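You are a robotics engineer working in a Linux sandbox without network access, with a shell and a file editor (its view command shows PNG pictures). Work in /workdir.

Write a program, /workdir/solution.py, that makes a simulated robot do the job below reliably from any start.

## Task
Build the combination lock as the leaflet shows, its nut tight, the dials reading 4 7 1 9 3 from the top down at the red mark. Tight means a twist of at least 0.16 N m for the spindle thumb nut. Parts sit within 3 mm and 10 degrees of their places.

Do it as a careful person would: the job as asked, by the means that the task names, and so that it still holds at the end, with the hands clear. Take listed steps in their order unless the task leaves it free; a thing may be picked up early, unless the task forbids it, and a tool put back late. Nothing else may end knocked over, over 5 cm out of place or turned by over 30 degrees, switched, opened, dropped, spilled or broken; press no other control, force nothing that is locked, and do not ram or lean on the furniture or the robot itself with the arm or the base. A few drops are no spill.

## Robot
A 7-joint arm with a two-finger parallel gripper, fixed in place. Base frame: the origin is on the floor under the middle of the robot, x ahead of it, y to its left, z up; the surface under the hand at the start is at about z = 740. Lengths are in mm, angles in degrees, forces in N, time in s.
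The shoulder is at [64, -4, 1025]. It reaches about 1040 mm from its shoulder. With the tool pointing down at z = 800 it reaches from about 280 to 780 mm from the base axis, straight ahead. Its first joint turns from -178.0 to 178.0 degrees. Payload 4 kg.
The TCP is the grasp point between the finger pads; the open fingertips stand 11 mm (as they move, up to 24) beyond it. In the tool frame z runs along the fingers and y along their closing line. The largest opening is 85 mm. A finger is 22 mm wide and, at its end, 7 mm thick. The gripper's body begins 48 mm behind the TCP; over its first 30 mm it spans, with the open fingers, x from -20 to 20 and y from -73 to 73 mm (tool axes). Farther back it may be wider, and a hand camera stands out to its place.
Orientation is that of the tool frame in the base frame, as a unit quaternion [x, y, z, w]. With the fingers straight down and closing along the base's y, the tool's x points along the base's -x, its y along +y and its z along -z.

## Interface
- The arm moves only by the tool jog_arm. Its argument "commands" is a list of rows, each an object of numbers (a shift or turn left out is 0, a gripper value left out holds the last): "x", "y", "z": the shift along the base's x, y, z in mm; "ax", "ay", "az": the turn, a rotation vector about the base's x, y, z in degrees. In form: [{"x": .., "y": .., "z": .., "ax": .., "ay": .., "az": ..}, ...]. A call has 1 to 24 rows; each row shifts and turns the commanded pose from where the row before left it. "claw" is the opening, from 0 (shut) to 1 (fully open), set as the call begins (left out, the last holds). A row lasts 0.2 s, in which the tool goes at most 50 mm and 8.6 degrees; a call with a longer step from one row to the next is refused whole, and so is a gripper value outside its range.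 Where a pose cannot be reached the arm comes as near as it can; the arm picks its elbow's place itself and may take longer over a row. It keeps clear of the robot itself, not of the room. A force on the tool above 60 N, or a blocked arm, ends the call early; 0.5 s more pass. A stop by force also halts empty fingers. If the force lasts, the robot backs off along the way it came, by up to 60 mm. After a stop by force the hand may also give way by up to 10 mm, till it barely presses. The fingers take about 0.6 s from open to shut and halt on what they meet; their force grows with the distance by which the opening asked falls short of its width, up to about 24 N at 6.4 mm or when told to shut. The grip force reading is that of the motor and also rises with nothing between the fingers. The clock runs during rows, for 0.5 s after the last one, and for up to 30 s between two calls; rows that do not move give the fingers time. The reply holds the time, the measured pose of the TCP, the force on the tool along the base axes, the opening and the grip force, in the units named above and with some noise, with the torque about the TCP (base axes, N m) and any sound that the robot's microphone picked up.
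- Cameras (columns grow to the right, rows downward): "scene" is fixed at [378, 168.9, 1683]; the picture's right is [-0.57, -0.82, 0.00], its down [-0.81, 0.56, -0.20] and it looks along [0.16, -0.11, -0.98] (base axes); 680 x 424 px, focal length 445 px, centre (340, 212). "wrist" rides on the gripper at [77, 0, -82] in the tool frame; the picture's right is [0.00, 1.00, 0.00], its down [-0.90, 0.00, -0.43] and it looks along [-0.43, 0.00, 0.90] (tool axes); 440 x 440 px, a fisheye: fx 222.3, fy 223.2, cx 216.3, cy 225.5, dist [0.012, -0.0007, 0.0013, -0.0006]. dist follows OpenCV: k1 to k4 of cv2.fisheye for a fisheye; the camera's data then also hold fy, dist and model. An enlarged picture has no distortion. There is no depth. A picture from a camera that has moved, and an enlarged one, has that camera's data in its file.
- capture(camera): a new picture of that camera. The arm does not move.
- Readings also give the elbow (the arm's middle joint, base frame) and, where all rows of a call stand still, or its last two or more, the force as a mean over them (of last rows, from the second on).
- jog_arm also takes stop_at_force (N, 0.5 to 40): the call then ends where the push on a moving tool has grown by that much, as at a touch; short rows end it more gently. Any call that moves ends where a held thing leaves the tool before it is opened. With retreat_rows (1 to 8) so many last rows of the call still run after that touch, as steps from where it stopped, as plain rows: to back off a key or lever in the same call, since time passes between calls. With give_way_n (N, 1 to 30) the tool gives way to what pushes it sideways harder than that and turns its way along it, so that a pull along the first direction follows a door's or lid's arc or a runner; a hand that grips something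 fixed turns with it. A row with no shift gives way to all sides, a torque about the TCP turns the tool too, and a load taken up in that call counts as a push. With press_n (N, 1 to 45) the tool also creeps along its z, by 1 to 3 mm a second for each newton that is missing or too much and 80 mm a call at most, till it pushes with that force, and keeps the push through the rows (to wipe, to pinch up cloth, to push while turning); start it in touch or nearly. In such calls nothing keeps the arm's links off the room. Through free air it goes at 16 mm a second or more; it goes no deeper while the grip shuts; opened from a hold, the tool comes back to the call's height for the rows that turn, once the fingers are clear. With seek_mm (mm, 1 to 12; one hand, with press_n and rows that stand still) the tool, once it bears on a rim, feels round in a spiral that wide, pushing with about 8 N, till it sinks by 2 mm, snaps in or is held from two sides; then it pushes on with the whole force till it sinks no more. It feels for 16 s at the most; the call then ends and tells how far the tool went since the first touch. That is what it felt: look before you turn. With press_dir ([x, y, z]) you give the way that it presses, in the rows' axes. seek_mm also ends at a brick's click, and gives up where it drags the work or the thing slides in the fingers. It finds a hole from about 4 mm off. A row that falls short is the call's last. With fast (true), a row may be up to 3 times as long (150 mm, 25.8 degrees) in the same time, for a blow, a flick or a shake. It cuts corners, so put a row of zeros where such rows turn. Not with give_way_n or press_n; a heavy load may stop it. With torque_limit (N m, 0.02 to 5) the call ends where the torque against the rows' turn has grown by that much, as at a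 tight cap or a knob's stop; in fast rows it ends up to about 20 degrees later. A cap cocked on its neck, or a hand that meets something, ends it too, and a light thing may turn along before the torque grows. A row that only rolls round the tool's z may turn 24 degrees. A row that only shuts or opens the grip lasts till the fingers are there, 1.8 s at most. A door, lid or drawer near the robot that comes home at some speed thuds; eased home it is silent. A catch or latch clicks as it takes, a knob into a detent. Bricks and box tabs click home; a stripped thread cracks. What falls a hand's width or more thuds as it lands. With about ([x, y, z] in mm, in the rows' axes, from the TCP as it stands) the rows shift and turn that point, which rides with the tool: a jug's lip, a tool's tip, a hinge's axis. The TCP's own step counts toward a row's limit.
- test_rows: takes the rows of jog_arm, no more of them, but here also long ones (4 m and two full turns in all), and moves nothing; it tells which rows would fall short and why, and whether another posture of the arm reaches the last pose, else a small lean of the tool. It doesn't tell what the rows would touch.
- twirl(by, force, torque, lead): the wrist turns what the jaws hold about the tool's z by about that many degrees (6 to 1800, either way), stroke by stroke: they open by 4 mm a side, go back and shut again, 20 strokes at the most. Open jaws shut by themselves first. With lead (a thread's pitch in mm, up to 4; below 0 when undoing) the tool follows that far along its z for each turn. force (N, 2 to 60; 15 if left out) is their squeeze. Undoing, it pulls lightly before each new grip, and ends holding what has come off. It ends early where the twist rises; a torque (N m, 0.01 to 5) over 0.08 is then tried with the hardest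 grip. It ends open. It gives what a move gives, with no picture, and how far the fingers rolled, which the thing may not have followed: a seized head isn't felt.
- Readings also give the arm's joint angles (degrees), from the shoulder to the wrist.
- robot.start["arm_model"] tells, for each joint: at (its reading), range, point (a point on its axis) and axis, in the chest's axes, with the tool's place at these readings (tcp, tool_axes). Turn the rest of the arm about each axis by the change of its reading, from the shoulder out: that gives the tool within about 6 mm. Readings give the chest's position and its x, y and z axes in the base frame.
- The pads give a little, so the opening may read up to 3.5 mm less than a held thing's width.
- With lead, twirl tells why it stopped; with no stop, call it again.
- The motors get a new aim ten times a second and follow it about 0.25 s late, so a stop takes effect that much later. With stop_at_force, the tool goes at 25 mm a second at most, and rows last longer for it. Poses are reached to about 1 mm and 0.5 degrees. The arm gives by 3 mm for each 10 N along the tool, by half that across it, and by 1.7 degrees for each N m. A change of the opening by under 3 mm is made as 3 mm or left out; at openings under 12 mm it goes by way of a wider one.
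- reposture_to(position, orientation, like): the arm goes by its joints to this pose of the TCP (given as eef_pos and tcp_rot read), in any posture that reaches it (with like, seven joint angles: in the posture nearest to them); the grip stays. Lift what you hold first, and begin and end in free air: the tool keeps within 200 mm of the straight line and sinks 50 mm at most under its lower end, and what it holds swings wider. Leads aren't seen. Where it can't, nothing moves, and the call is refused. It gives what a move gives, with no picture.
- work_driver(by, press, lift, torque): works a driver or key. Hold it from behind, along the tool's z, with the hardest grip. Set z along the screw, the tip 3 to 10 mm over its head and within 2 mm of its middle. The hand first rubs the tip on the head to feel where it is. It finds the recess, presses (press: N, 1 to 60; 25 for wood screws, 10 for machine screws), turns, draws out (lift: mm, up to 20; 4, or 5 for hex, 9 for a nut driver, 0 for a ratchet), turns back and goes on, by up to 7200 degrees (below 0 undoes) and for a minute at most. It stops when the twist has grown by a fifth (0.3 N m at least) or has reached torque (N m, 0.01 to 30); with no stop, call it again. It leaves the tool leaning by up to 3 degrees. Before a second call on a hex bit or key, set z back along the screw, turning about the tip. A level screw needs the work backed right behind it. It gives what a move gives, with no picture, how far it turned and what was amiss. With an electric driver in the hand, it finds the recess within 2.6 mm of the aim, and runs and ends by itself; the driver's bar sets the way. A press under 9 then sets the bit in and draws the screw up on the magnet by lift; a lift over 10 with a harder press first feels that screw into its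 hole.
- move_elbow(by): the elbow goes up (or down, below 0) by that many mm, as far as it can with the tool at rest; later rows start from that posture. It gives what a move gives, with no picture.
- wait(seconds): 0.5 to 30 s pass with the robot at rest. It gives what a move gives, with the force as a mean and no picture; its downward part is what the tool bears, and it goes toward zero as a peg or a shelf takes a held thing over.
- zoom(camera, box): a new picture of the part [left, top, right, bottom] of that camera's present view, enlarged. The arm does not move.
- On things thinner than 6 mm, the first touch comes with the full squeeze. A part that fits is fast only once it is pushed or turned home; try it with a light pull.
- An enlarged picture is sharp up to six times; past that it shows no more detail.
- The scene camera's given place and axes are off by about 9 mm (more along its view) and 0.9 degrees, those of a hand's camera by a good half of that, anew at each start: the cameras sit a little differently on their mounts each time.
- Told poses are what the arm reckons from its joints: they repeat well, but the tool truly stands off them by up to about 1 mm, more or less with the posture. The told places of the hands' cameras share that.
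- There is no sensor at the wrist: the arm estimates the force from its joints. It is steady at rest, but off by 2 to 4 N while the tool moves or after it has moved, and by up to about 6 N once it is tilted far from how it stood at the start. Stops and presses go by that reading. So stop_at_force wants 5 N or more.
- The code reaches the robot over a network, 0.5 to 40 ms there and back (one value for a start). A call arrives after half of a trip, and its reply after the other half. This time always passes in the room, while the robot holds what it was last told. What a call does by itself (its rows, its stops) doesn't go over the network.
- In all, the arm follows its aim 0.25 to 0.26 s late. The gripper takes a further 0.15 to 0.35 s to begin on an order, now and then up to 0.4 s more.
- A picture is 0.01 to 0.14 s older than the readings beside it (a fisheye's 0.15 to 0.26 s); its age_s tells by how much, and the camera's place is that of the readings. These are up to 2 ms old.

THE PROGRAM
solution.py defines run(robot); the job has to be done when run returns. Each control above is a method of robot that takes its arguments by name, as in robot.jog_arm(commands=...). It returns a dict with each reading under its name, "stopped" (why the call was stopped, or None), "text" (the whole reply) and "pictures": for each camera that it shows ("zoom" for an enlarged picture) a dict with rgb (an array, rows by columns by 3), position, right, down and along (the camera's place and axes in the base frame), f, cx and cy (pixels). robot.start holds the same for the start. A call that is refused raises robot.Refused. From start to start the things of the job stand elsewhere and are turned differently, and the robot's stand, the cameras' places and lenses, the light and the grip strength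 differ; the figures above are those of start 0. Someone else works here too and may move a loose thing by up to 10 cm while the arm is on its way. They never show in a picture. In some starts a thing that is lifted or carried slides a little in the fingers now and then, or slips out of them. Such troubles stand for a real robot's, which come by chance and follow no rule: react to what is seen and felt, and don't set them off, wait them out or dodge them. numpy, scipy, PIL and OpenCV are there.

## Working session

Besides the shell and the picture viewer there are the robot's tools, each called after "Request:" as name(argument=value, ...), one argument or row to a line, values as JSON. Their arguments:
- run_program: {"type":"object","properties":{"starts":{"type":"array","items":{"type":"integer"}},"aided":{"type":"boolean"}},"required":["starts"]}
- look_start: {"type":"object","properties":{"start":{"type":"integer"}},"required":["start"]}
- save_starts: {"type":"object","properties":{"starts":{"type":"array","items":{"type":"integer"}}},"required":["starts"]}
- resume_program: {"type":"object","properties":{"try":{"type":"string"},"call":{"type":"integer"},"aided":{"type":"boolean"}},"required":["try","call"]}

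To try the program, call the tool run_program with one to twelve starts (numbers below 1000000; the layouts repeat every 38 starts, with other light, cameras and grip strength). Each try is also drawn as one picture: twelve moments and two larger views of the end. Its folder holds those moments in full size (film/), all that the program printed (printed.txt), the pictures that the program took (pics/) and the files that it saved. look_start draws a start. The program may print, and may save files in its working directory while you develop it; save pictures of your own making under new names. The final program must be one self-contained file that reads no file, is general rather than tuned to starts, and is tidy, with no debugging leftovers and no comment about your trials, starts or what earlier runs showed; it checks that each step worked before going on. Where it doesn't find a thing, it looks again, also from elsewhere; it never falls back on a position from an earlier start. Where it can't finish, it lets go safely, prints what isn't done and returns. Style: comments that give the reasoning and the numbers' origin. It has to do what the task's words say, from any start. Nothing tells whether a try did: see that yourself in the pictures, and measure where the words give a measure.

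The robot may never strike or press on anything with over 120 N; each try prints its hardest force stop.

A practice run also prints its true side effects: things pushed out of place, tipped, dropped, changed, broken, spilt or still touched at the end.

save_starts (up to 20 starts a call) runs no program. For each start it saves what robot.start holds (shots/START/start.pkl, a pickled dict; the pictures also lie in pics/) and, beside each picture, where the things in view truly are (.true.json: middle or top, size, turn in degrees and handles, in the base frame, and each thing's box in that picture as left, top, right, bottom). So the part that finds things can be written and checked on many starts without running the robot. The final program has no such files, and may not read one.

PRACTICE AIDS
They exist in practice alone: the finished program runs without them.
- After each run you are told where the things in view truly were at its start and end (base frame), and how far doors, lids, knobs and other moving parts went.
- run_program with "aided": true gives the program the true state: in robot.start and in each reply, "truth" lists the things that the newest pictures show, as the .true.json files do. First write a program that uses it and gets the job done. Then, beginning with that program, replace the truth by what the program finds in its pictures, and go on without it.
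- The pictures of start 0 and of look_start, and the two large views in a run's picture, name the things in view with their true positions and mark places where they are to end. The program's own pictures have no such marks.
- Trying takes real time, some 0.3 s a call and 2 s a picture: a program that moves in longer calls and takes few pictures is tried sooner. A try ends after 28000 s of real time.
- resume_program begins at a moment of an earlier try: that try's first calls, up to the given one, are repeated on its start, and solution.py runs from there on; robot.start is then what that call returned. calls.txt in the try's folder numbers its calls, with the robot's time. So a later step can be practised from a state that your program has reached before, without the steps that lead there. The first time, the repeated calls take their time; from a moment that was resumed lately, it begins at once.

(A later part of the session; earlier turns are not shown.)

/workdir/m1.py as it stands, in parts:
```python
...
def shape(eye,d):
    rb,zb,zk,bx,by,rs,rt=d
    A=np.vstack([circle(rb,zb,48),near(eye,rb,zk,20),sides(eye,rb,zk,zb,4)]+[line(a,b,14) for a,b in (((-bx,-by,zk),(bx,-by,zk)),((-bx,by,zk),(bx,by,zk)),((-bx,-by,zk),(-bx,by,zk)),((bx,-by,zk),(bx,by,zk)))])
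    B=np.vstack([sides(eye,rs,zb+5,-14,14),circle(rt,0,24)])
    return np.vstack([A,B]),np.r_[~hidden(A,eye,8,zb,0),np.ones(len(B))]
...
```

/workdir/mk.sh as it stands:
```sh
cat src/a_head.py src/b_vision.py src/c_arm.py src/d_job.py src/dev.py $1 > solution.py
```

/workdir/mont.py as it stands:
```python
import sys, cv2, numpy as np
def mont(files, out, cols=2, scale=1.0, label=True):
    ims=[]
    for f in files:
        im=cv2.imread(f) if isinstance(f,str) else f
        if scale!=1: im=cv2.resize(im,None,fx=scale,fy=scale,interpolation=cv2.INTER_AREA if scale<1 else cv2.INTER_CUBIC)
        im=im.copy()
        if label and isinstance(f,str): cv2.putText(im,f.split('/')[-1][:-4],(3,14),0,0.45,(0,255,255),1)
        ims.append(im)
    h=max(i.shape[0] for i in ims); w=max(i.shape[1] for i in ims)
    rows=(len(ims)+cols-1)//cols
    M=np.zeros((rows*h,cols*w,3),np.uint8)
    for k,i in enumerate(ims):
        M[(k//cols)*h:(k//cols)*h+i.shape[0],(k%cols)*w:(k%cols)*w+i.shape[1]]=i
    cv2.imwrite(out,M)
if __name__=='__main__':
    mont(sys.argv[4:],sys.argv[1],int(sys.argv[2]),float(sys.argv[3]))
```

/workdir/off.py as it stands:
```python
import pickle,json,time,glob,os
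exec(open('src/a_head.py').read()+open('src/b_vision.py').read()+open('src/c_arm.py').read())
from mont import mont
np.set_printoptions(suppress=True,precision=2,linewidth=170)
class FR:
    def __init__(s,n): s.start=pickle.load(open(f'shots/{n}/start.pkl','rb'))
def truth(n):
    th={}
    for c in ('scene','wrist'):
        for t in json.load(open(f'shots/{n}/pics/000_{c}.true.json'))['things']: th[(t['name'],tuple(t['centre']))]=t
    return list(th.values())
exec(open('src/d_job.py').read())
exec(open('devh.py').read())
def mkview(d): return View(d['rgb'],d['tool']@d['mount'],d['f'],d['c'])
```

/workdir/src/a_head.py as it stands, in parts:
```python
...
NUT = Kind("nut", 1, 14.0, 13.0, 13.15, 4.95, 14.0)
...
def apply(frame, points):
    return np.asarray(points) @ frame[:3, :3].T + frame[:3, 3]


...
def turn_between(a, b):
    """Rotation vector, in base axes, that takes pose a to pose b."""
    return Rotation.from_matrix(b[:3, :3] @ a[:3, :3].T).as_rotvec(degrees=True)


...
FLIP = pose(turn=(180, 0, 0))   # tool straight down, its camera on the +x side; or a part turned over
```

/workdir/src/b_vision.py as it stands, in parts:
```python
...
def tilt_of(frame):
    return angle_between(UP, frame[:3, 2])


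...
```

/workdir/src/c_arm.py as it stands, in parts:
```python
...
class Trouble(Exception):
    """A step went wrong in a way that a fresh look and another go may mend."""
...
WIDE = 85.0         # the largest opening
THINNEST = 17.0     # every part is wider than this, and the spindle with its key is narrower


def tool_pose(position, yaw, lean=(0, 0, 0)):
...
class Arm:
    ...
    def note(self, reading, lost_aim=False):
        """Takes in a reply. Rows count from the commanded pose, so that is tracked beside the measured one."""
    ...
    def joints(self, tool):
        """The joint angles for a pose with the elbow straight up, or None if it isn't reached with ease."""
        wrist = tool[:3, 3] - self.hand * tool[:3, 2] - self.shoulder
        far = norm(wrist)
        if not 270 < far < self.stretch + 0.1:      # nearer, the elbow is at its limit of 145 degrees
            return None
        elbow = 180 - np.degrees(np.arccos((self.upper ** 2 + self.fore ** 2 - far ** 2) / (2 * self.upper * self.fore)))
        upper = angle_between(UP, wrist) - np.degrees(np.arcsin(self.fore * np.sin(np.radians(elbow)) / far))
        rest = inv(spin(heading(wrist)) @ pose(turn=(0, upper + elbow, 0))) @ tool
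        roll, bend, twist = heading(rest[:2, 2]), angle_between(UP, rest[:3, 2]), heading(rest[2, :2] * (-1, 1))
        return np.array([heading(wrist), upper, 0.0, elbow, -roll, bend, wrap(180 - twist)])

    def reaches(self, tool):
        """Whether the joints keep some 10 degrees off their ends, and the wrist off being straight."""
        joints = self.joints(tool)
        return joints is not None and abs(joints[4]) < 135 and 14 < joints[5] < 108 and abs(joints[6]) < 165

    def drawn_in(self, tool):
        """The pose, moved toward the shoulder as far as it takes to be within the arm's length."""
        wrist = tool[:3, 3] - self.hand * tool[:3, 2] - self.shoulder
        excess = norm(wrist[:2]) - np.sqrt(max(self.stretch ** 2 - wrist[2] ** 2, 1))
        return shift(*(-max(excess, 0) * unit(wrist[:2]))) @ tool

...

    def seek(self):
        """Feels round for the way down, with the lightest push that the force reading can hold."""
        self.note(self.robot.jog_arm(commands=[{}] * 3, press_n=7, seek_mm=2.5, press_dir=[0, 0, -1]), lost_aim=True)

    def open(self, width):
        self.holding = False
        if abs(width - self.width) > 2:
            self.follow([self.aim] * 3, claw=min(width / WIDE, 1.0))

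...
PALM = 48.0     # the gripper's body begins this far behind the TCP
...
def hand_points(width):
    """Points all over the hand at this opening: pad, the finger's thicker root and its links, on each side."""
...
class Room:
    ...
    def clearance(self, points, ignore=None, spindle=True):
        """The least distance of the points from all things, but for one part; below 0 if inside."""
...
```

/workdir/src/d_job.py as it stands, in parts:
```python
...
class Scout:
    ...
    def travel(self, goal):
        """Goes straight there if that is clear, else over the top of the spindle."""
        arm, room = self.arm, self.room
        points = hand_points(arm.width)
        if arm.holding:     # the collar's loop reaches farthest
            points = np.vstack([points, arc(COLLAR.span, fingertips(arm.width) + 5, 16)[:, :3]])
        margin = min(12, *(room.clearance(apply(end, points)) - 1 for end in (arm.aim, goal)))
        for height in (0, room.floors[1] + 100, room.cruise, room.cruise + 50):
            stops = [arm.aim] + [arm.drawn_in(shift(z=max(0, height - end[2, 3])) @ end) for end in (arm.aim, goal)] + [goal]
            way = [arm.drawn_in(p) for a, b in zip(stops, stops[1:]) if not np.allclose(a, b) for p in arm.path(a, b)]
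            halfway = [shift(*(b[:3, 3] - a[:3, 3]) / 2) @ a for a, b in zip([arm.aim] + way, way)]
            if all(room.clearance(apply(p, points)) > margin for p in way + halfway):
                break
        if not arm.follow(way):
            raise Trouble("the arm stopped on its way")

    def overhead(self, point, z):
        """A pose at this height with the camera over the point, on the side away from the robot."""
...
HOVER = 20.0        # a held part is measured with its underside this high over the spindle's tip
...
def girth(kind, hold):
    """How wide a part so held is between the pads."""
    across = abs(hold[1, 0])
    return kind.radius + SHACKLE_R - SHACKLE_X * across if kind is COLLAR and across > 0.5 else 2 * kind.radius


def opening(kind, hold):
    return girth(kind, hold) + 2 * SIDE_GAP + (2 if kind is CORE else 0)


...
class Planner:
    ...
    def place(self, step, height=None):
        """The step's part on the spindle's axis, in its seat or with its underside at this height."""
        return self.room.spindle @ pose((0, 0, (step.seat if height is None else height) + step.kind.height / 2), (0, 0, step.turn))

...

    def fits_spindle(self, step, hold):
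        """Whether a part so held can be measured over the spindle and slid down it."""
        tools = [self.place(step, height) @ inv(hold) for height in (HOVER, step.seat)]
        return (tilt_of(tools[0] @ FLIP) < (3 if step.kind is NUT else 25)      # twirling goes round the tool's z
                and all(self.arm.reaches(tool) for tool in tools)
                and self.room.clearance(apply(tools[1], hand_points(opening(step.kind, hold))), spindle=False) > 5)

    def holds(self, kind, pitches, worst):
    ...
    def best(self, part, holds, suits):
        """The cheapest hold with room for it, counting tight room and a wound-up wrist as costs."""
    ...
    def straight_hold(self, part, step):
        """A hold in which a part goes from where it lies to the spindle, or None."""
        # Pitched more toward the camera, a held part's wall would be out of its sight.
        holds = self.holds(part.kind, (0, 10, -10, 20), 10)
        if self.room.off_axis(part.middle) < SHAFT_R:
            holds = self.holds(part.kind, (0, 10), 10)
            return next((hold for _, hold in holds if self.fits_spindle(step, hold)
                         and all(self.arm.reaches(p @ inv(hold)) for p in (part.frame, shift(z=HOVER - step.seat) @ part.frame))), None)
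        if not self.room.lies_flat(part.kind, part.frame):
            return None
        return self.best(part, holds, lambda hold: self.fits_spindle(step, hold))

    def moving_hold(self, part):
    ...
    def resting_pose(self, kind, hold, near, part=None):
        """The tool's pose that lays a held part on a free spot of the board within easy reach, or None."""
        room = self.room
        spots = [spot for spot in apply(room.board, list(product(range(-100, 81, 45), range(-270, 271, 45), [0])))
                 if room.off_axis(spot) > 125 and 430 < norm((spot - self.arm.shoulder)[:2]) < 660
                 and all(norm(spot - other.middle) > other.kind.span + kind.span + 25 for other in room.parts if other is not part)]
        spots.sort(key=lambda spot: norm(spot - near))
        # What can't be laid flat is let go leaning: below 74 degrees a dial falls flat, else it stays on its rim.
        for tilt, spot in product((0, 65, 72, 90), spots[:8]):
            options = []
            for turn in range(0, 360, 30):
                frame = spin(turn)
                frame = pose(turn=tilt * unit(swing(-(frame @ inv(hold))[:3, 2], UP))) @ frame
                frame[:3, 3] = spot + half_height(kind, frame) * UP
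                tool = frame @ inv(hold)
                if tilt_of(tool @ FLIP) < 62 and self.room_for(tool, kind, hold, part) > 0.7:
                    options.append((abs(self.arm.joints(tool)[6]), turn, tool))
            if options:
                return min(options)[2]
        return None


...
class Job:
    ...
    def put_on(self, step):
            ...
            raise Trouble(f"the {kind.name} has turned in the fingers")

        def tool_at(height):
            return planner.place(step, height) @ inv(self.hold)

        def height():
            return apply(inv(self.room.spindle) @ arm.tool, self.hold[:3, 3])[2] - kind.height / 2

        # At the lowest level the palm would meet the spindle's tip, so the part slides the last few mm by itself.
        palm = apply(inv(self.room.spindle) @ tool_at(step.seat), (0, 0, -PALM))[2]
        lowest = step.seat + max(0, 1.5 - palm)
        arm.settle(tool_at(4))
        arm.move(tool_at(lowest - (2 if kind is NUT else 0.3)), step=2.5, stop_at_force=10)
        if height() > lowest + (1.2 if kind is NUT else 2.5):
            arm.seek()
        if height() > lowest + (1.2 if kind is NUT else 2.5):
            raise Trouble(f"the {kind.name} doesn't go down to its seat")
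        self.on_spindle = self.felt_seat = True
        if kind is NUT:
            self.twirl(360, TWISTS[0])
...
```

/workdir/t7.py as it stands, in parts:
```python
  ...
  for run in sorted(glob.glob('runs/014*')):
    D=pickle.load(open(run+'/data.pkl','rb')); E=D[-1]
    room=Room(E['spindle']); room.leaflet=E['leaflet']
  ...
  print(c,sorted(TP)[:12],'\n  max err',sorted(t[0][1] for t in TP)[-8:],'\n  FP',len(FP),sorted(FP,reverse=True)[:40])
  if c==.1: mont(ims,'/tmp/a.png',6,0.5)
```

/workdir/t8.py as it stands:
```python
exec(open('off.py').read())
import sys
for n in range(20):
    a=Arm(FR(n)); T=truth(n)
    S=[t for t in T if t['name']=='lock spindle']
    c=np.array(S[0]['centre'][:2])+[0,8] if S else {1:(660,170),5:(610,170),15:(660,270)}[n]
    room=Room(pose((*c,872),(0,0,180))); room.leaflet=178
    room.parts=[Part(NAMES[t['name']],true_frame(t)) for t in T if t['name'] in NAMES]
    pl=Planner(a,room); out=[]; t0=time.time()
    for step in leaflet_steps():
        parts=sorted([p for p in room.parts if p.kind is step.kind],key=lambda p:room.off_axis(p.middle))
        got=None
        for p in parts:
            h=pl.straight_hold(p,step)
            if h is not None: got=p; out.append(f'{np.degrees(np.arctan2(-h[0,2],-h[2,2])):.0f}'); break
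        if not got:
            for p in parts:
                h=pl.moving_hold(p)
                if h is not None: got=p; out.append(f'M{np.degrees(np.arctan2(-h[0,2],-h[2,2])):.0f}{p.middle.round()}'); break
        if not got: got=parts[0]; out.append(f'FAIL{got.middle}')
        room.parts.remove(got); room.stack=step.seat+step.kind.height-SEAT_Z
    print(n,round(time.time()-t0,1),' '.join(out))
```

```bash
cd /workdir && cat > ed.py <<'EOF'
class F:
    def __init__(s,p): s.p=p; s.s=open(p).read()
    def rep(s,a,b,n=1):
        assert s.s.count(a)==n,(a,s.s.count(a))
        s.s=s.s.replace(a,b); open(s.p,'w').write(s.s)
A,B,C,D=(F(f'/workdir/src/{n}.py') for n in ('a_head','b_vision','c_arm','d_job'))
EOF
python - <<'EOF'
exec(open('/workdir/ed.py').read())
C.rep('''or None if it isn't reached with ease."""''','''or None if it is out of reach."""''')
C.rep('''        if not 270 < far < self.stretch + 0.1:      # nearer, the elbow is at its limit of 145 degrees
''','''        if not abs(self.upper - self.fore) < far < self.upper + self.fore:
''')
C.rep('''    def reaches(self, tool):
        """Whether the joints keep some 10 degrees off their ends, and the wrist off being straight."""
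        joints = self.joints(tool)
        return joints is not None and abs(joints[4]) < 135 and 14 < joints[5] < 108 and abs(joints[6]) < 165
''','''    def reaches(self, tool, spare=0):
        """Whether elbow and wrist keep 10 degrees, and `spare` more, off their ends and off being straight."""
        joints = self.joints(tool)
        return joints is not None and all(low + spare < joint < high - spare for joint, (low, high) in zip(joints[3:], EASY))
''')
C.rep('''THINNEST = 17.0     # every part is wider than this, and the spindle with its key is narrower
''','''THINNEST = 17.0     # every part is wider than this, and the spindle with its key is narrower
EASY = ((19, 137), (-135, 135), (14, 108), (-165, 165))     # the ranges used of the last four joints
''')
C.rep('''    def seek(self):''','''    def compose(self):
        """In free air: puts the elbow back up, as the plans assume, and drops what the tracked aim has drifted."""
        if abs(self.reading["joint angles"][2]) > 35:
            top = self.shoulder[2] + self.upper * np.cos(np.radians(self.joints(self.drawn_in(self.tool))[1]))
            self.note(self.robot.move_elbow(by=float(np.clip(top + 5 - self.reading["elbow"][2], 5, 400))))
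        if norm(self.tool[:3, 3] - self.aim[:3, 3]) > 1.5 or norm(turn_between(self.tool, self.aim)) > 0.8:
            self.aim = self.tool

    def seek(self):''')
D.rep('''        arm, room = self.arm, self.room
        points = hand_points(arm.width)
        if arm.holding: ''','''        arm, room = self.arm, self.room
        arm.compose()
        points = hand_points(arm.width)
        if arm.holding: ''')
D.rep('''            raise Trouble("the arm stopped on its way")
''','''            raise Trouble("the arm stopped on its way")
        arm.compose()
''')
D.rep('''    def fits_spindle(self, step, hold):
        """Whether a part so held can be measured over the spindle and slid down it."""
        tools = [self.place(step, height) @ inv(hold) for height in (HOVER, step.seat)]
        return (tilt_of(tools[0] @ FLIP) < (3 if step.kind is NUT else 25)      # twirling goes round the tool's z
                and all(self.arm.reaches(tool) for tool in tools)
                and self.room.clearance(apply(tools[1], hand_points(opening(step.kind, hold))), spindle=False) > 5)
''','''    def shortfall(self, step, hold):
        """How far above its seat the part has to be let go, for the palm to miss the tip and the fingers the stack."""
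        tool = inv(self.room.spindle) @ self.place(step) @ inv(hold)
        palm, fingers = apply(tool, (0, 0, -PALM))[2], apply(tool, hand_points(girth(step.kind, hold)))[:, 2].min()
        return max(0, 1.5 - palm, 0 if step.kind is NUT else step.seat + 0.5 - fingers)

    def fits_spindle(self, step, hold, spare=-4):
        """Whether a part so held can be measured over the spindle and slid down it, a dial well onto its core."""
        shortfall = self.shortfall(step, hold)
        tools = [self.place(step, height) @ inv(hold) for height in (HOVER, step.seat + shortfall)]
        return (tilt_of(tools[0] @ FLIP) < (3 if step.kind is NUT else 25)      # twirling goes round the tool's z
                and shortfall < 7 and all(self.arm.reaches(tool, spare) for tool in tools)
                and self.room.clearance(apply(tools[1], hand_points(opening(step.kind, hold))), spindle=False) > 5)
''')
D.rep("        return self.best(part, holds, lambda hold: self.fits_spindle(step, hold))\n",
      "        return self.best(part, holds, lambda hold: self.fits_spindle(step, hold, spare=2))\n")
D.rep('''        # At the lowest level the palm would meet the spindle's tip, so the part slides the last few mm by itself.
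        palm = apply(inv(self.room.spindle) @ tool_at(step.seat), (0, 0, -PALM))[2]
        lowest = step.seat + max(0, 1.5 - palm)
''','''        lowest = step.seat + planner.shortfall(step, self.hold)
''')
D.rep('''                tool = frame @ inv(hold)
                if tilt_of(tool @ FLIP) < 62''','''                tool = frame @ inv(hold)
                # Where the part has slid up, the fingertips would touch down first.
                tool[2, 3] += max(0, spot[2] + 1.5 - apply(tool, hand_points(girth(kind, hold)))[:, 2].min())
                if tilt_of(tool @ FLIP) < 62''')
EOF
python - <<'EOF'
import pickle
m=pickle.load(open('/workdir/shots/0/start.pkl','rb'))['arm_model']; print(m['range'])
EOF
python t8.py
```

```text
[[-175.0, 175.0], [-126.0, 126.0], [-175.0, 175.0], [2.0, 145.0], [-175.0, 175.0], [-117.0, 117.0], [-175.0, 175.0]]
0 0.4 -0 -0 -0 -0 -0 -0 -0 -0 -0 -0 -0 -0
1 0.4 -0 -0 -10 -0 -0 -0 -0 -0 20 -0 10 -0
2 0.3 -0 -0 -10 -0 -0 -0 -0 -0 20 -0 -0 -0
3 0.5 -0 -0 -0 -0 -10 -0 20 -0 -0 -0 -0 -0
4 0.4 -10 -0 -0 -0 -0 -0 -0 -0 -0 -0 -0 -0
5 0.4 -0 -0 -0 -0 -0 -0 -0 -0 -0 -0 20 -0
6 1.0 -0 -0 -0 -0 -10 -0 -0 -0 M-45[778. 194. 745.] -0 -0 -0
7 0.4 -0 -0 -0 -0 -0 -0 M-20[843. 275. 756.] -0 M-38[839. 323. 756.] -0 -0 -0
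8 0.4 -0 -0 -0 -0 -0 -0 -0 -0 -0 -0 -0 -0
9 0.4 -10 -0 -0 -0 -0 -0 -10 -0 -0 -0 -0 -0
10 0.3 -10 -0 -10 -0 -0 -0 20 -0 -0 -0 -0 -0
11 0.3 -0 -0 -10 -0 -10 -0 -0 -0 -0 -0 -0 -0
12 0.3 -0 -0 -0 -0 -0 -0 -0 -0 -0 -0 -0 -0
13 0.3 -0 -0 -0 -0 -0 -0 -0 -0 -0 -0 -10 -0
14 0.4 -0 -0 -0 -0 -0 -0 -0 -0 -0 -0 -0 -0
15 0.9 -0 -0 -0 -10 -10 -0 -0 -0 M-30[772. 436. 756.] -0 M-0[480. 312. 747.] -0
16 0.4 -0 -0 -0 -0 -10 -0 -0 -0 -0 -0 -0 -0
17 0.5 -0 -0 -0 -0 -0 -0 -10 -0 -0 10 -0 -0
18 1.4 -0 -0 -0 -0 -10 -0 -10 -0 -0 -0 M10[450. 326. 750.] M30[453. 189. 753.]
19 0.9 -0 -0 -0 -0 -0 -0 -10 -0 -0 -0 M-0[433. 161. 747.] -0
```

```bash
cd /workdir && sh mk.sh devrun.py && python -c "import solution"
```

```text
(no output)
```

Request:
run_program(
  starts=[1,2,3,4,5,6,8,9,10,11,15,19],
)

```text
start 1: the program ran to its end; ended at 912 s after 371 calls; force stops 0; side effects: none; picture: runs/018_start1/film.png
truly, at the start (base frame, mm): dial core middle [590.0, 300.0, 756.0], turned -70.0 degrees; number dial middle [542.0, 44.0, 756.0], turned 105.0 degrees; dial core middle [590.0, 370.0, 756.0], turned -125.0 degrees; number dial middle [537.0, -15.0, 756.0], turned 119.0 degrees; dial core middle [739.0, 199.0, 756.0], turned 6.0 degrees; number dial middle [680.0, 60.0, 756.0], turned -72.0 degrees; dial core middle [774.0, 263.0, 756.0], turned -117.0 degrees; number dial middle [676.0, -27.0, 756.0], turned 22.0 degrees; dial core middle [797.0, 366.0, 756.0], turned -24.0 degrees; number dial middle [777.0, -6.0, 756.0], turned 64.0 degrees; end collar middle [487.0, 235.0, 749.0], turned 115.0 degrees; spindle thumb nut middle [428.0, 120.0, 746.0], turned 30.0 degrees
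truly, at the end (base frame, mm): number dial middle [660.0, 170.0, 812.0], turned 108.0 degrees; number dial middle [659.0, 170.0, 832.0], turned -180.0 degrees; number dial middle [660.0, 170.0, 802.0], turned -37.0 degrees; number dial middle [660.0, 170.0, 822.0], turned 36.0 degrees; number dial middle [661.0, 170.0, 841.0], turned -72.0 degrees; end collar middle [668.0, 170.0, 853.0], turned -89.0 degrees; spindle thumb nut middle [660.0, 170.0, 868.0], turned -150.0 degrees; lock spindle middle [660.0, 162.0, 811.0], turned -90.0 degrees; combination lock board middle [660.0, 170.0, 745.0], turned -90.0 degrees
dial 4 (at 7): the dial isn't where it was
The lock is built and its nut is tight.

start 2: the program ran to its end; ended at 1322 s after 531 calls; force stops 0; side effects: none; picture: runs/018_start2/film.png
truly, at the start (base frame, mm): dial core middle [590.0, 300.0, 756.0], turned -70.0 degrees; number dial middle [526.0, 51.0, 756.0], turned 25.0 degrees; dial core middle [598.0, 344.0, 756.0], turned -48.0 degrees; number dial middle [464.0, -78.0, 745.0], turned -136.0 degrees; dial core middle [788.0, 357.0, 756.0], turned 49.0 degrees; number dial middle [638.0, 36.0, 756.0], turned 139.0 degrees; dial core middle [740.0, 133.0, 756.0], turned 20.0 degrees; number dial middle [660.0, -30.0, 756.0], turned -50.0 degrees; dial core middle [788.0, 133.0, 756.0], turned 140.0 degrees; number dial middle [743.0, 25.0, 756.0], turned -147.0 degrees; end collar middle [530.0, 237.0, 758.0], turned 47.0 degrees; spindle thumb nut middle [447.0, 115.0, 746.0], turned -122.0 degrees; lock spindle middle [660.0, 162.0, 811.0], turned -90.0 degrees; combination lock board middle [660.0, 170.0, 745.0], turned -90.0 degrees
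truly, at the end (base frame, mm): number dial middle [661.0, 171.0, 822.0], turned 35.0 degrees; number dial middle [661.0, 171.0, 841.0], turned -73.0 degrees; number dial middle [660.0, 170.0, 802.0], turned -36.0 degrees; number dial middle [660.0, 170.0, 832.0], turned 179.0 degrees; number dial middle [661.0, 171.0, 812.0], turned 108.0 degrees; end collar middle [669.0, 170.0, 853.0], turned -90.0 degrees; spindle thumb nut middle [660.0, 170.0, 868.0], turned 57.0 degrees; lock spindle middle [660.0, 162.0, 811.0], turned -90.0 degrees; combination lock board middle [660.0, 170.0, 745.0], turned -90.0 degrees
The lock is built and its nut is tight.

start 3: the program ran to its end; ended at 942 s after 387 calls; force stops 0; side effects: none; picture: runs/018_start3/film.png
truly, at the start (base frame, mm): dial core middle [540.0, 350.0, 756.0], turned -70.0 degrees; number dial middle [516.0, 68.0, 756.0], turned 26.0 degrees; dial core middle [540.0, 420.0, 756.0], turned -125.0 degrees; number dial middle [514.0, -20.0, 756.0], turned -66.0 degrees; dial core middle [685.0, 404.0, 756.0], turned 63.0 degrees; number dial middle [610.0, 90.0, 756.0], turned 125.0 degrees; dial core middle [727.0, 386.0, 756.0], turned 106.0 degrees; number dial middle [610.0, 20.0, 756.0], turned -50.0 degrees; dial core middle [673.0, 326.0, 756.0], turned 60.0 degrees; number dial middle [705.0, 50.0, 756.0], turned -133.0 degrees; end collar middle [420.0, 144.0, 747.0], turned 148.0 degrees; spindle thumb nut middle [505.0, 170.0, 757.0], turned -90.0 degrees; lock spindle middle [610.0, 212.0, 811.0], turned -90.0 degrees; combination lock board middle [610.0, 220.0, 745.0], turned -90.0 degrees
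truly, at the end (base frame, mm): number dial middle [610.0, 221.0, 812.0], turned 108.0 degrees; number dial middle [610.0, 220.0, 841.0], turned -72.0 degrees; number dial middle [611.0, 220.0, 802.0], turned -35.0 degrees; number dial middle [610.0, 220.0, 832.0], turned 180.0 degrees; number dial middle [611.0, 220.0, 822.0], turned 36.0 degrees; end collar middle [619.0, 221.0, 853.0], turned -89.0 degrees; spindle thumb nut middle [610.0, 220.0, 868.0], turned 42.0 degrees; lock spindle middle [610.0, 212.0, 811.0], turned -90.0 degrees; combination lock board middle [610.0, 220.0, 745.0], turned -90.0 degrees
core 3: the part slipped out of the fingers
core 4: the core isn't where it was
The lock is built and its nut is tight.

start 4: the program ran to its end; ended at 1008 s after 427 calls; force stops 0; side effects: none; picture: runs/018_start4/film.png
truly, at the start (base frame, mm): dial core middle [590.0, 350.0, 756.0], turned -70.0 degrees; number dial middle [590.0, 90.0, 756.0], turned -90.0 degrees; dial core middle [590.0, 420.0, 756.0], turned -125.0 degrees; number dial middle [520.0, 43.0, 756.0], turned -84.0 degrees; dial core middle [755.0, 184.0, 756.0], turned -57.0 degrees; number dial middle [660.0, 90.0, 756.0], turned 125.0 degrees; dial core middle [631.0, 336.0, 756.0], turned -73.0 degrees; number dial middle [626.0, 26.0, 756.0], turned 130.0 degrees; dial core middle [639.0, 409.0, 756.0], turned -74.0 degrees; number dial middle [763.0, 34.0, 756.0], turned 78.0 degrees; end collar middle [467.0, 223.0, 747.0], turned 9.0 degrees; spindle thumb nut middle [476.0, 152.0, 746.0], turned 67.0 degrees; lock spindle middle [660.0, 212.0, 811.0], turned -90.0 degrees; combination lock board middle [660.0, 220.0, 745.0], turned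 -90.0 degrees
truly, at the end (base frame, mm): number dial middle [661.0, 220.0, 812.0], turned 107.0 degrees; number dial middle [660.0, 219.0, 841.0], turned -72.0 degrees; number dial middle [660.0, 219.0, 802.0], turned -36.0 degrees; number dial middle [661.0, 220.0, 822.0], turned 36.0 degrees; number dial middle [661.0, 220.0, 832.0], turned 180.0 degrees; end collar middle [669.0, 220.0, 853.0], turned 90.0 degrees; spindle thumb nut middle [660.0, 220.0, 868.0], turned -145.0 degrees; lock spindle middle [660.0, 212.0, 811.0], turned -90.0 degrees; combination lock board middle [660.0, 220.0, 745.0], turned -90.0 degrees
end collar: the part slipped out of the fingers
The lock is built and its nut is tight.

start 5: the program ran to its end; ended at 939 s after 368 calls; force stops 0; side effects: none; picture: runs/018_start5/film.png
truly, at the start (base frame, mm): dial core middle [540.0, 300.0, 756.0], turned -70.0 degrees; number dial middle [529.0, 116.0, 756.0], turned 99.0 degrees; dial core middle [540.0, 370.0, 756.0], turned -125.0 degrees; number dial middle [523.0, -14.0, 756.0], turned -72.0 degrees; dial core middle [702.0, 94.0, 756.0], turned 104.0 degrees; number dial middle [654.0, 64.0, 756.0], turned -81.0 degrees; dial core middle [713.0, 204.0, 756.0], turned 25.0 degrees; number dial middle [600.0, -43.0, 756.0], turned 127.0 degrees; dial core middle [665.0, 384.0, 756.0], turned 68.0 degrees; number dial middle [750.0, 28.0, 756.0], turned 78.0 degrees; end collar middle [515.0, 187.0, 758.0], turned -4.0 degrees; spindle thumb nut middle [461.0, 240.0, 757.0], turned -62.0 degrees
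truly, at the end (base frame, mm): number dial middle [610.0, 170.0, 802.0], turned -35.0 degrees; number dial middle [609.0, 169.0, 832.0], turned 179.0 degrees; number dial middle [611.0, 170.0, 812.0], turned 107.0 degrees; number dial middle [610.0, 169.0, 841.0], turned -72.0 degrees; number dial middle [610.0, 170.0, 822.0], turned 36.0 degrees; end collar middle [619.0, 170.0, 853.0], turned -90.0 degrees; spindle thumb nut middle [610.0, 170.0, 868.0], turned 120.0 degrees; lock spindle middle [610.0, 162.0, 811.0], turned -90.0 degrees; combination lock board middle [610.0, 170.0, 745.0], turned -90.0 degrees
dial 5 (at 4): the part slipped out of the fingers
The lock is built and its nut is tight.

start 6: the program ran to its end; ended at 1034 s after 482 calls; force stops 0; side effects: none; picture: runs/018_start6/film.png
truly, at the start (base frame, mm): dial core middle [540.0, 250.0, 756.0], turned -70.0 degrees; number dial middle [540.0, -10.0, 756.0], turned -90.0 degrees; dial core middle [540.0, 320.0, 756.0], turned -125.0 degrees; number dial middle [474.0, -92.0, 756.0], turned 133.0 degrees; dial core middle [778.0, 194.0, 745.0], turned -121.0 degrees; number dial middle [649.0, 14.0, 756.0], turned -169.0 degrees; dial core middle [718.0, 298.0, 756.0], turned 4.0 degrees; number dial middle [610.0, -80.0, 756.0], turned -50.0 degrees; dial core middle [704.0, 93.0, 756.0], turned -32.0 degrees; number dial middle [667.0, -80.0, 756.0], turned 8.0 degrees; end collar middle [521.0, 95.0, 758.0], turned -1.0 degrees; spindle thumb nut middle [464.0, 94.0, 757.0], turned 7.0 degrees; lock spindle middle [610.0, 112.0, 811.0], turned -90.0 degrees; combination lock board middle [610.0, 120.0, 745.0], turned -90.0 degrees; combination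 lock leaflet middle [888.0, 95.0, 873.0], turned -89.0 degrees
truly, at the end (base frame, mm): number dial middle [609.0, 121.0, 812.0], turned 108.0 degrees; number dial middle [611.0, 120.0, 841.0], turned -72.0 degrees; number dial middle [610.0, 121.0, 802.0], turned -36.0 degrees; number dial middle [611.0, 120.0, 822.0], turned 36.0 degrees; number dial middle [610.0, 120.0, 832.0], turned -179.0 degrees; end collar middle [618.0, 121.0, 853.0], turned -90.0 degrees; spindle thumb nut middle [610.0, 120.0, 872.0], turned 157.0 degrees; lock spindle middle [610.0, 112.0, 811.0], turned -90.0 degrees; combination lock board middle [610.0, 120.0, 745.0], turned -90.0 degrees; combination lock leaflet middle [888.0, 95.0, 873.0], turned -89.0 degrees
thumb nut: the arm stopped on its way
thumb nut: the arm stopped on its way
thumb nut: the arm stopped on its way
thumb nut: the arm stopped on its way
thumb nut: the arm stopped on its way
thumb nut: the arm stopped on its way
thumb nut: the arm stopped on its way
thumb nut: the arm stopped on its way
thumb nut: the arm stopped on its way
thumb nut: the arm stopped on its way
thumb nut: the arm stopped on its way
thumb nut: the arm stopped on its way
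thumb nut: the arm stopped on its way
thumb nut: the arm stopped on its way
Stopped, thumb nut: too many tries. Not done: thumb nut
leaving: the arm stopped on its way

start 8: the program ran to its end; ended at 1065 s after 480 calls; force stops 0; side effects: none; picture: runs/018_start8/film.png
truly, at the start (base frame, mm): dial core middle [540.0, 250.0, 756.0], turned -70.0 degrees; number dial middle [471.0, -15.0, 756.0], turned -34.0 degrees; dial core middle [548.0, 300.0, 756.0], turned 179.0 degrees; number dial middle [498.0, -94.0, 756.0], turned 33.0 degrees; dial core middle [747.0, 115.0, 756.0], turned -31.0 degrees; number dial middle [589.0, -10.0, 756.0], turned -174.0 degrees; dial core middle [742.0, 50.0, 756.0], turned 56.0 degrees; number dial middle [576.0, -88.0, 756.0], turned -125.0 degrees; dial core middle [718.0, 179.0, 756.0], turned -177.0 degrees; number dial middle [709.0, -92.0, 756.0], turned 175.0 degrees; end collar middle [496.0, 197.0, 758.0], turned 105.0 degrees; spindle thumb nut middle [473.0, 44.0, 757.0], turned -126.0 degrees; lock spindle middle [610.0, 112.0, 811.0], turned -90.0 degrees; combination lock board middle [610.0, 120.0, 745.0], turned -90.0 degrees
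truly, at the end (base frame, mm): number dial middle [609.0, 119.0, 812.0], turned 107.0 degrees; number dial middle [610.0, 120.0, 832.0], turned 180.0 degrees; number dial middle [610.0, 120.0, 802.0], turned -37.0 degrees; number dial middle [611.0, 120.0, 822.0], turned 35.0 degrees; number dial middle [609.0, 120.0, 842.0], turned -73.0 degrees; end collar middle [619.0, 120.0, 854.0], turned -90.0 degrees; spindle thumb nut middle [610.0, 120.0, 869.0], turned -159.0 degrees; lock spindle middle [610.0, 112.0, 811.0], turned -90.0 degrees; combination lock board middle [610.0, 120.0, 745.0], turned -90.0 degrees; combination lock leaflet middle [885.0, 120.0, 873.0], turned -90.0 degrees
dial 4 (at 7): the fingers didn't close on the dial
dial 5 (at 4): the dial isn't where it was
thumb nut: the arm stopped on its way
thumb nut: the arm stopped on its way
thumb nut: the arm stopped on its way
thumb nut: the arm stopped on its way
thumb nut: the arm stopped on its way
thumb nut: the arm stopped on its way
thumb nut: the arm stopped on its way
thumb nut: the arm stopped on its way
thumb nut: the arm stopped on its way
thumb nut: the arm stopped on its way
thumb nut: the arm stopped on its way
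thumb nut: the arm stopped on its way
thumb nut: the arm stopped on its way
Stopped, thumb nut: too many tries. Not done: thumb nut
leaving: the arm stopped on its way

start 9: the program ran to its end; ended at 903 s after 360 calls; force stops 0; side effects: none; picture: runs/018_start9/film.png
truly, at the start (base frame, mm): dial core middle [540.0, 350.0, 756.0], turned -70.0 degrees; number dial middle [364.0, 113.0, 745.0], turned -39.0 degrees; dial core middle [542.0, 395.0, 756.0], turned 120.0 degrees; number dial middle [465.0, -14.0, 756.0], turned -165.0 degrees; dial core middle [719.0, 288.0, 756.0], turned -31.0 degrees; number dial middle [604.0, 100.0, 756.0], turned -141.0 degrees; dial core middle [647.0, 368.0, 756.0], turned 93.0 degrees; number dial middle [610.0, 20.0, 756.0], turned -50.0 degrees; dial core middle [751.0, 127.0, 756.0], turned 13.0 degrees; number dial middle [680.0, 55.0, 756.0], turned -160.0 degrees; end collar middle [419.0, 314.0, 747.0], turned -134.0 degrees; spindle thumb nut middle [376.0, 202.0, 746.0], turned 131.0 degrees; lock spindle middle [610.0, 212.0, 811.0], turned -90.0 degrees; combination lock board middle [610.0, 220.0, 745.0], turned -90.0 degrees
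truly, at the end (base frame, mm): number dial middle [610.0, 220.0, 832.0], turned -180.0 degrees; number dial middle [610.0, 220.0, 841.0], turned -72.0 degrees; number dial middle [610.0, 219.0, 802.0], turned -37.0 degrees; number dial middle [610.0, 220.0, 822.0], turned 36.0 degrees; number dial middle [611.0, 221.0, 812.0], turned 108.0 degrees; end collar middle [619.0, 220.0, 853.0], turned -90.0 degrees; spindle thumb nut middle [610.0, 220.0, 868.0], turned -88.0 degrees; lock spindle middle [610.0, 212.0, 811.0], turned -90.0 degrees; combination lock board middle [610.0, 220.0, 745.0], turned -90.0 degrees
dial 1 (at 3): the dial has turned in the fingers
The lock is built and its nut is tight.

start 10: the program ran to its end; ended at 952 s after 389 calls; force stops 0; side effects: none; picture: runs/018_start10/film.png
truly, at the start (base frame, mm): dial core middle [540.0, 400.0, 756.0], turned -70.0 degrees; number dial middle [534.0, 159.0, 756.0], turned 12.0 degrees; dial core middle [540.0, 470.0, 756.0], turned -125.0 degrees; number dial middle [517.0, 56.0, 756.0], turned 33.0 degrees; dial core middle [749.0, 276.0, 756.0], turned 70.0 degrees; number dial middle [649.0, 149.0, 756.0], turned -170.0 degrees; dial core middle [706.0, 350.0, 756.0], turned 27.0 degrees; number dial middle [622.0, 86.0, 756.0], turned -157.0 degrees; dial core middle [739.0, 418.0, 756.0], turned -65.0 degrees; number dial middle [718.0, 152.0, 756.0], turned 62.0 degrees; end collar middle [513.0, 284.0, 758.0], turned 119.0 degrees; spindle thumb nut middle [387.0, 220.0, 746.0], turned 161.0 degrees; lock spindle middle [610.0, 262.0, 811.0], turned -90.0 degrees; combination lock board middle [610.0, 270.0, 745.0], turned -90.0 degrees
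truly, at the end (base frame, mm): number dial middle [609.0, 271.0, 812.0], turned 106.0 degrees; number dial middle [610.0, 270.0, 841.0], turned -72.0 degrees; number dial middle [610.0, 270.0, 802.0], turned -37.0 degrees; number dial middle [611.0, 269.0, 832.0], turned 178.0 degrees; number dial middle [610.0, 270.0, 822.0], turned 36.0 degrees; end collar middle [619.0, 270.0, 853.0], turned -90.0 degrees; spindle thumb nut middle [610.0, 270.0, 868.0], turned -25.0 degrees; lock spindle middle [610.0, 262.0, 811.0], turned -90.0 degrees; combination lock board middle [610.0, 270.0, 745.0], turned -90.0 degrees
The lock is built and its nut is tight.

start 11: the program ran to its end; ended at 880 s after 349 calls; force stops 0; side effects: none; picture: runs/018_start11/film.png
truly, at the start (base frame, mm): dial core middle [591.0, 369.0, 756.0], turned -56.0 degrees; number dial middle [530.0, 109.0, 756.0], turned 17.0 degrees; dial core middle [591.0, 458.0, 756.0], turned 83.0 degrees; number dial middle [544.0, 41.0, 756.0], turned 40.0 degrees; dial core middle [663.0, 305.0, 756.0], turned -143.0 degrees; number dial middle [701.0, 99.0, 756.0], turned -163.0 degrees; dial core middle [767.0, 286.0, 756.0], turned 6.0 degrees; number dial middle [670.0, 15.0, 756.0], turned -179.0 degrees; dial core middle [756.0, 236.0, 756.0], turned -173.0 degrees; number dial middle [767.0, 62.0, 756.0], turned -32.0 degrees; end collar middle [514.0, 331.0, 758.0], turned 92.0 degrees; spindle thumb nut middle [423.0, 276.0, 746.0], turned -63.0 degrees; lock spindle middle [660.0, 212.0, 811.0], turned -90.0 degrees; combination lock board middle [660.0, 220.0, 745.0], turned -90.0 degrees
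truly, at the end (base frame, mm): number dial middle [660.0, 219.0, 812.0], turned 108.0 degrees; number dial middle [660.0, 219.0, 841.0], turned -72.0 degrees; number dial middle [661.0, 220.0, 802.0], turned -36.0 degrees; number dial middle [660.0, 220.0, 832.0], turned 180.0 degrees; number dial middle [659.0, 220.0, 822.0], turned 36.0 degrees; end collar middle [669.0, 221.0, 853.0], turned -90.0 degrees; spindle thumb nut middle [660.0, 220.0, 868.0], turned 107.0 degrees; lock spindle middle [660.0, 212.0, 811.0], turned -90.0 degrees; combination lock board middle [660.0, 220.0, 745.0], turned -90.0 degrees
The lock is built and its nut is tight.

start 15: the program ran to its end; ended at 1048 s after 421 calls; force stops 0; side effects: none; picture: runs/018_start15/film.png
truly, at the start (base frame, mm): dial core middle [590.0, 370.0, 756.0], turned -13.0 degrees; number dial middle [507.0, 110.0, 755.0], turned 62.0 degrees; dial core middle [590.0, 470.0, 756.0], turned -125.0 degrees; number dial middle [573.0, 70.0, 756.0], turned -65.0 degrees; dial core middle [637.0, 366.0, 756.0], turned 0.0 degrees; number dial middle [651.0, 159.0, 756.0], turned -11.0 degrees; dial core middle [659.0, 450.0, 756.0], turned -65.0 degrees; number dial middle [704.0, 94.0, 756.0], turned -75.0 degrees; dial core middle [772.0, 436.0, 756.0], turned 84.0 degrees; number dial middle [754.0, 196.0, 756.0], turned -143.0 degrees; end collar middle [480.0, 320.0, 747.0], turned 2.0 degrees; spindle thumb nut middle [568.0, 238.0, 757.0], turned -133.0 degrees
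truly, at the end (base frame, mm): number dial middle [659.0, 270.0, 841.0], turned -71.0 degrees; number dial middle [659.0, 271.0, 832.0], turned -180.0 degrees; number dial middle [660.0, 269.0, 802.0], turned -37.0 degrees; number dial middle [661.0, 269.0, 822.0], turned 36.0 degrees; number dial middle [661.0, 271.0, 812.0], turned 107.0 degrees; end collar middle [669.0, 271.0, 853.0], turned -90.0 degrees; spindle thumb nut middle [660.0, 270.0, 868.0], turned 36.0 degrees; lock spindle middle [660.0, 262.0, 811.0], turned -90.0 degrees; combination lock board middle [660.0, 270.0, 745.0], turned -90.0 degrees
dial 2 (at 9): the dial has turned in the fingers
The lock is built and its nut is tight.

start 19: the program ran to its end; ended at 1040 s after 470 calls; force stops 0; side effects: none; picture: runs/018_start19/film.png
truly, at the start (base frame, mm): dial core middle [540.0, 250.0, 756.0], turned -70.0 degrees; number dial middle [483.0, 10.0, 756.0], turned 115.0 degrees; dial core middle [540.0, 320.0, 756.0], turned -125.0 degrees; number dial middle [498.0, -96.0, 756.0], turned -87.0 degrees; dial core middle [694.0, 144.0, 756.0], turned 115.0 degrees; number dial middle [627.0, 13.0, 756.0], turned 53.0 degrees; dial core middle [705.0, 202.0, 756.0], turned -12.0 degrees; number dial middle [623.0, -69.0, 756.0], turned 156.0 degrees; dial core middle [753.0, 271.0, 756.0], turned -126.0 degrees; number dial middle [698.0, 38.0, 756.0], turned 87.0 degrees; end collar middle [435.0, 153.0, 747.0], turned -164.0 degrees; spindle thumb nut middle [487.0, 90.0, 757.0], turned -67.0 degrees; lock spindle middle [610.0, 112.0, 811.0], turned -90.0 degrees; combination lock board middle [610.0, 120.0, 745.0], turned -90.0 degrees
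truly, at the end (base frame, mm): number dial middle [610.0, 120.0, 822.0], turned 33.0 degrees; number dial middle [610.0, 120.0, 841.0], turned -72.0 degrees; number dial middle [610.0, 121.0, 802.0], turned -36.0 degrees; number dial middle [610.0, 121.0, 832.0], turned -180.0 degrees; number dial middle [610.0, 119.0, 812.0], turned 110.0 degrees; end collar middle [618.0, 120.0, 853.0], turned -90.0 degrees; spindle thumb nut middle [610.0, 120.0, 872.0], turned 82.0 degrees; lock spindle middle [610.0, 112.0, 811.0], turned -90.0 degrees; combination lock board middle [610.0, 120.0, 745.0], turned -90.0 degrees; combination lock leaflet middle [885.0, 120.0, 873.0], turned -90.0 degrees
thumb nut: the arm stopped on its way
thumb nut: the arm stopped on its way
thumb nut: the arm stopped on its way
thumb nut: the arm stopped on its way
thumb nut: the arm stopped on its way
thumb nut: the arm stopped on its way
thumb nut: the arm stopped on its way
thumb nut: the arm stopped on its way
thumb nut: the arm stopped on its way
thumb nut: the arm stopped on its way
thumb nut: the arm stopped on its way
thumb nut: the arm stopped on its way
thumb nut: the arm stopped on its way
thumb nut: the arm stopped on its way
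Stopped, thumb nut: too many tries. Not done: thumb nut
leaving: the arm stopped on its way
```

```bash
cd /workdir && cat > dm.py <<'EOF'
import sys,pickle,cv2,numpy as np
from mont import mont
# dm.py run idx,idx|tag cols size
D=pickle.load(open(sys.argv[1]+'/data.pkl','rb')); sel=sys.argv[2].split(',')
idx=[int(s) for s in sel] if sel[0].lstrip('-').isdigit() else [i for i,d in enumerate(D) if d['tag'] in sel]
cols=int(sys.argv[3]); S=int(sys.argv[4]); ims=[]
for i in idx:
    im=cv2.imdecode(D[i]['jpg'],1)[...,::-1]; im=cv2.resize(im,(S,S),interpolation=cv2.INTER_AREA if S<im.shape[0] else cv2.INTER_CUBIC)
    if len(sys.argv)>5: im=(255*(im/255.)**float(sys.argv[5])).astype(np.uint8)
    im=np.ascontiguousarray(im); cv2.putText(im,f'{i} {D[i]["tag"]}',(3,14),0,0.45,(0,255,255),1); ims.append(im)
while len(ims)%cols: ims.append(np.zeros_like(ims[0]))
cv2.imwrite('/tmp/a.png',np.vstack([np.hstack(ims[k:k+cols]) for k in range(0,len(ims),cols)]))
EOF
sed -n '/choose end collar/,/choose thumb/p' runs/018_start4/log.txt | cut -c1-250; for s in 6 8 19; do sed -n '/choose thumb nut/,$p' runs/018_start$s/log.txt | grep -v see# | head -14 | cut -c1-240; done
```

```text
  choose end collar [468.9 213.3 747.5] tilt 0.0 yaw -81.5 hold [ 0.   0.  18.5] pitch -0.0 roll -0.0 side 180 goes 2 [0.0s]
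    see#[63] collar [469.1 213.9 747.7] tilt 0.2 yaw -80.7 fit 0.79 True [-0.5  0.4  0.1  0.2 -0.1  0.9]
  pick True w 34.1 t 567.7 q [18.7, 40.6, -13.1, 101.7, 13.1, 39.4, 60.5] [0.1s]
  put_on RAISED Slipped('the part slipped out of the fingers') | stopped: stopped in row 5: the held thing left the tool; the commanded pose is now the measured one w 0.0 at [475.8 214.4 927.6] t 569.2 [16.5, 29.1, -16.1, 92.1, 9.0, 60.1, 60.8]
  back_off 571.3 [0.0s]
      identify [662. 157. 757.] -> 1 [2.0s]
      identify [ 560. -119.  757.] -> 1 [1.9s]
        see#[92] dial [445.5 176.6 749.8] tilt 0.3 yaw 0.0 fit 0.49 False 
        see#[92] collar [445.6 176.5 747.7] tilt 0.2 yaw 162.2 fit 0.81 True 
      identify [431. 182. 757.] -> 2 [0.2s]
    survey 2 parts [7.9s]
  choose end collar [445.5 176.6 747.5] tilt 0.0 yaw 162.2 hold [ 0.   0.  18.5] pitch -0.0 roll -0.0 side 180 goes 2 [7.9s]
    see#[93] collar [445.7 176.6 747.5] tilt 0.1 yaw 162.6 fit 0.80 True [-0.2 -0.1 -0.   0.1  0.1  0.4]
  pick True w 34.1 t 710.4 q [9.4, 38.9, -22.3, 109.2, 24.2, 36.6, -64.2] [0.1s]
    see#[94] collar [660.9 219.9 898.9] tilt 0.6 yaw 179.6 fit 0.71 True [-0.   0.3  0.2 -0.2 -0.5 -0.1]
  put_on [ 0.   0.3 18.4] pitch -0.5 roll 0.2 side -180 [0.2s]
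    see#[95] collar [660.8 220.5 854.2] tilt 0.5 yaw -179.8 fit 0.65 True [-0.1 -0.9 -0.4 -0.   0.5  0.6]
  inspect [-0.1 -0.9 -0.4 -0.   0.5  0.6] [0.1s]
  choose thumb nut [476.3 151.9 747. ] tilt 0.0 yaw -0.0 hold [ 0.   0.  19.4] pitch -0.0 roll -0.0 side 0 goes 2 [0.1s]
  choose thumb nut [463.8  94.3 756.8] tilt 0.0 yaw -0.0 hold [ 0.   0.  19.4] pitch -0.0 roll -0.0 side -9 goes 2 [0.1s]
  pick True w 27.1 t 681.5 q [21.2, 34.4, 11.4, 111.7, -10.8, 34.8, -11.9] [0.1s]
    twirl 360 0.25 False rolled 360.0 None [609.6 120.4 893.1] [0.0s]
  put_on [-0.  -0.  19.4] pitch -0.5 roll 0.1 side -9 [0.2s]
  inspect [ 0.2  0.  -1.7 -0.  -0.2  0. ] [0.1s]
    twirl 900 0.25 False rolled 750.0 None [609.7 120.5 891.1] [0.1s]
  tighten False [0.1s]
  inspect [-0.1  0.4 -4.2  0.  -0.1 -0. ] [0.1s]
    short [577.  121.2 922.7] to [609.5 120.6 916.9] [-0.7, -1.4, -3.6]  [59.7, 75.8, 113.0, 103.2, -84.8, 95.6, -175.1]
  tighten RAISED Trouble('the arm stopped on its way') | stopped: None w 40.5 at [577.  121.2 922.7] t 823.3 [59.7, 75.8, 113.0, 103.2, -84.8, 95.6, -175.1]
  back_off 824.4 [0.0s]
  inspect [-0.7  0.2 -4.6 -0.   0.1 -0. ] [0.1s]
    short [577.2 121.  922.5] to [609.5 120.6 916.4] [-1.7, -1.9, -3.1]  [58.3, 79.5, 117.2, 102.8, -87.2, 100.6, -175.5]
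  tighten RAISED Trouble('the arm stopped on its way') | stopped: None w 40.5 at [577.2 121.  922.5] t 838.8 [58.3, 79.5, 117.2, 102.8, -87.2, 100.6, -175.5]
  choose thumb nut [473.2  42.9 757.3] tilt 0.0 yaw -0.0 hold [ 0.   0.  19.4] pitch -0.0 roll -0.0 side -9 goes 2 [0.1s]
  pick True w 27.9 t 624.9 q [10.2, 34.3, 5.9, 111.4, -5.7, 34.6, -9.5] [0.1s]
    twirl 360 0.25 False rolled 360.0 None [609.7 119.9 893.1] [0.0s]
  put_on [ 0.4 -0.1 18.6] pitch -0.3 roll 1.0 side -9 [0.2s]
  inspect [ 1.2  0.2 -0.8 -0.1 -0.2  0. ] [0.1s]
    twirl 900 0.25 False rolled 900.0 None [610.7 120.2 894. ] [0.1s]
  tighten False [0.2s]
  inspect [ 0.2  0.  -4.4 -0.   0.1 -0. ] [0.1s]
    twirl 900 0.25 False rolled 750.0 None [609.8 120.  891.1] [0.1s]
  tighten False [0.1s]
  inspect [ 0.   0.2 -7.4 -0.1  0.1 -0. ] [0.1s]
    short [577.3 120.3 922.8] to [609.9 120.1 914.1] [0.5, -0.9, -1.5]  [57.8, 80.9, 118.8, 103.0, -88.2, 102.3, -175.3]
  tighten RAISED Trouble('the arm stopped on its way') | stopped: None w 40.5 at [577.3 120.3 922.8] t 875.5 [57.8, 80.9, 118.8, 103.0, -88.2, 102.3, -175.3]
  back_off 876.6 [0.0s]
  choose thumb nut [486.2  90.4 757. ] tilt 0.0 yaw -0.0 hold [ 0.   0.  19.4] pitch -0.0 roll -0.0 side -9 goes 2 [0.1s]
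  pick True w 27.9 t 693.3 q [18.9, 36.2, 10.3, 107.6, -10.1, 37.1, -11.7] [0.1s]
    twirl 360 0.25 False rolled 360.0 None [609.6 120.2 893.6] [0.0s]
  put_on [ 0.4  0.  19.3] pitch 0.0 roll -0.1 side -9 [0.2s]
  inspect [ 0.1  0.2 -1.8 -0.2 -0.4  0. ] [0.1s]
    twirl 900 0.25 False rolled 750.0 None [609.1 120.7 892.3] [0.1s]
  tighten False [0.1s]
  inspect [-0.9 -0.  -5.1 -0.1  0.1 -0. ] [0.1s]
    short [575.4 121.4 922.2] to [608.7 120.2 916.1] [3.4, 0.6, -0.7]  [57.7, 81.4, 119.4, 103.3, -88.7, 103.3, -175.5]
  tighten RAISED Trouble('the arm stopped on its way') | stopped: None w 40.4 at [575.4 121.4 922.2] t 830.8 [57.7, 81.4, 119.4, 103.3, -88.7, 103.3, -175.5]
  back_off 832.0 [0.0s]
  inspect [ 0.3 -0.2 -4.2 -0.2 -0.4  0. ] [0.1s]
    short [576.2 119.6 922.9] to [608.7 120.2 917. ] [2.5, -0.3, 0.8]  [58.3, 79.5, 117.2, 103.2, -87.2, 100.7, -175.3]
  tighten RAISED Trouble('the arm stopped on its way') | stopped: None w 40.0 at [576.2 119.6 922.9] t 846.8 [58.3, 79.5, 117.2, 103.2, -87.2, 100.7, -175.3]
```

```bash
cd /workdir && python dm.py runs/018_start4 63,92,93,94,95,-2 3 420 0.6
```

```text
(no output)
```

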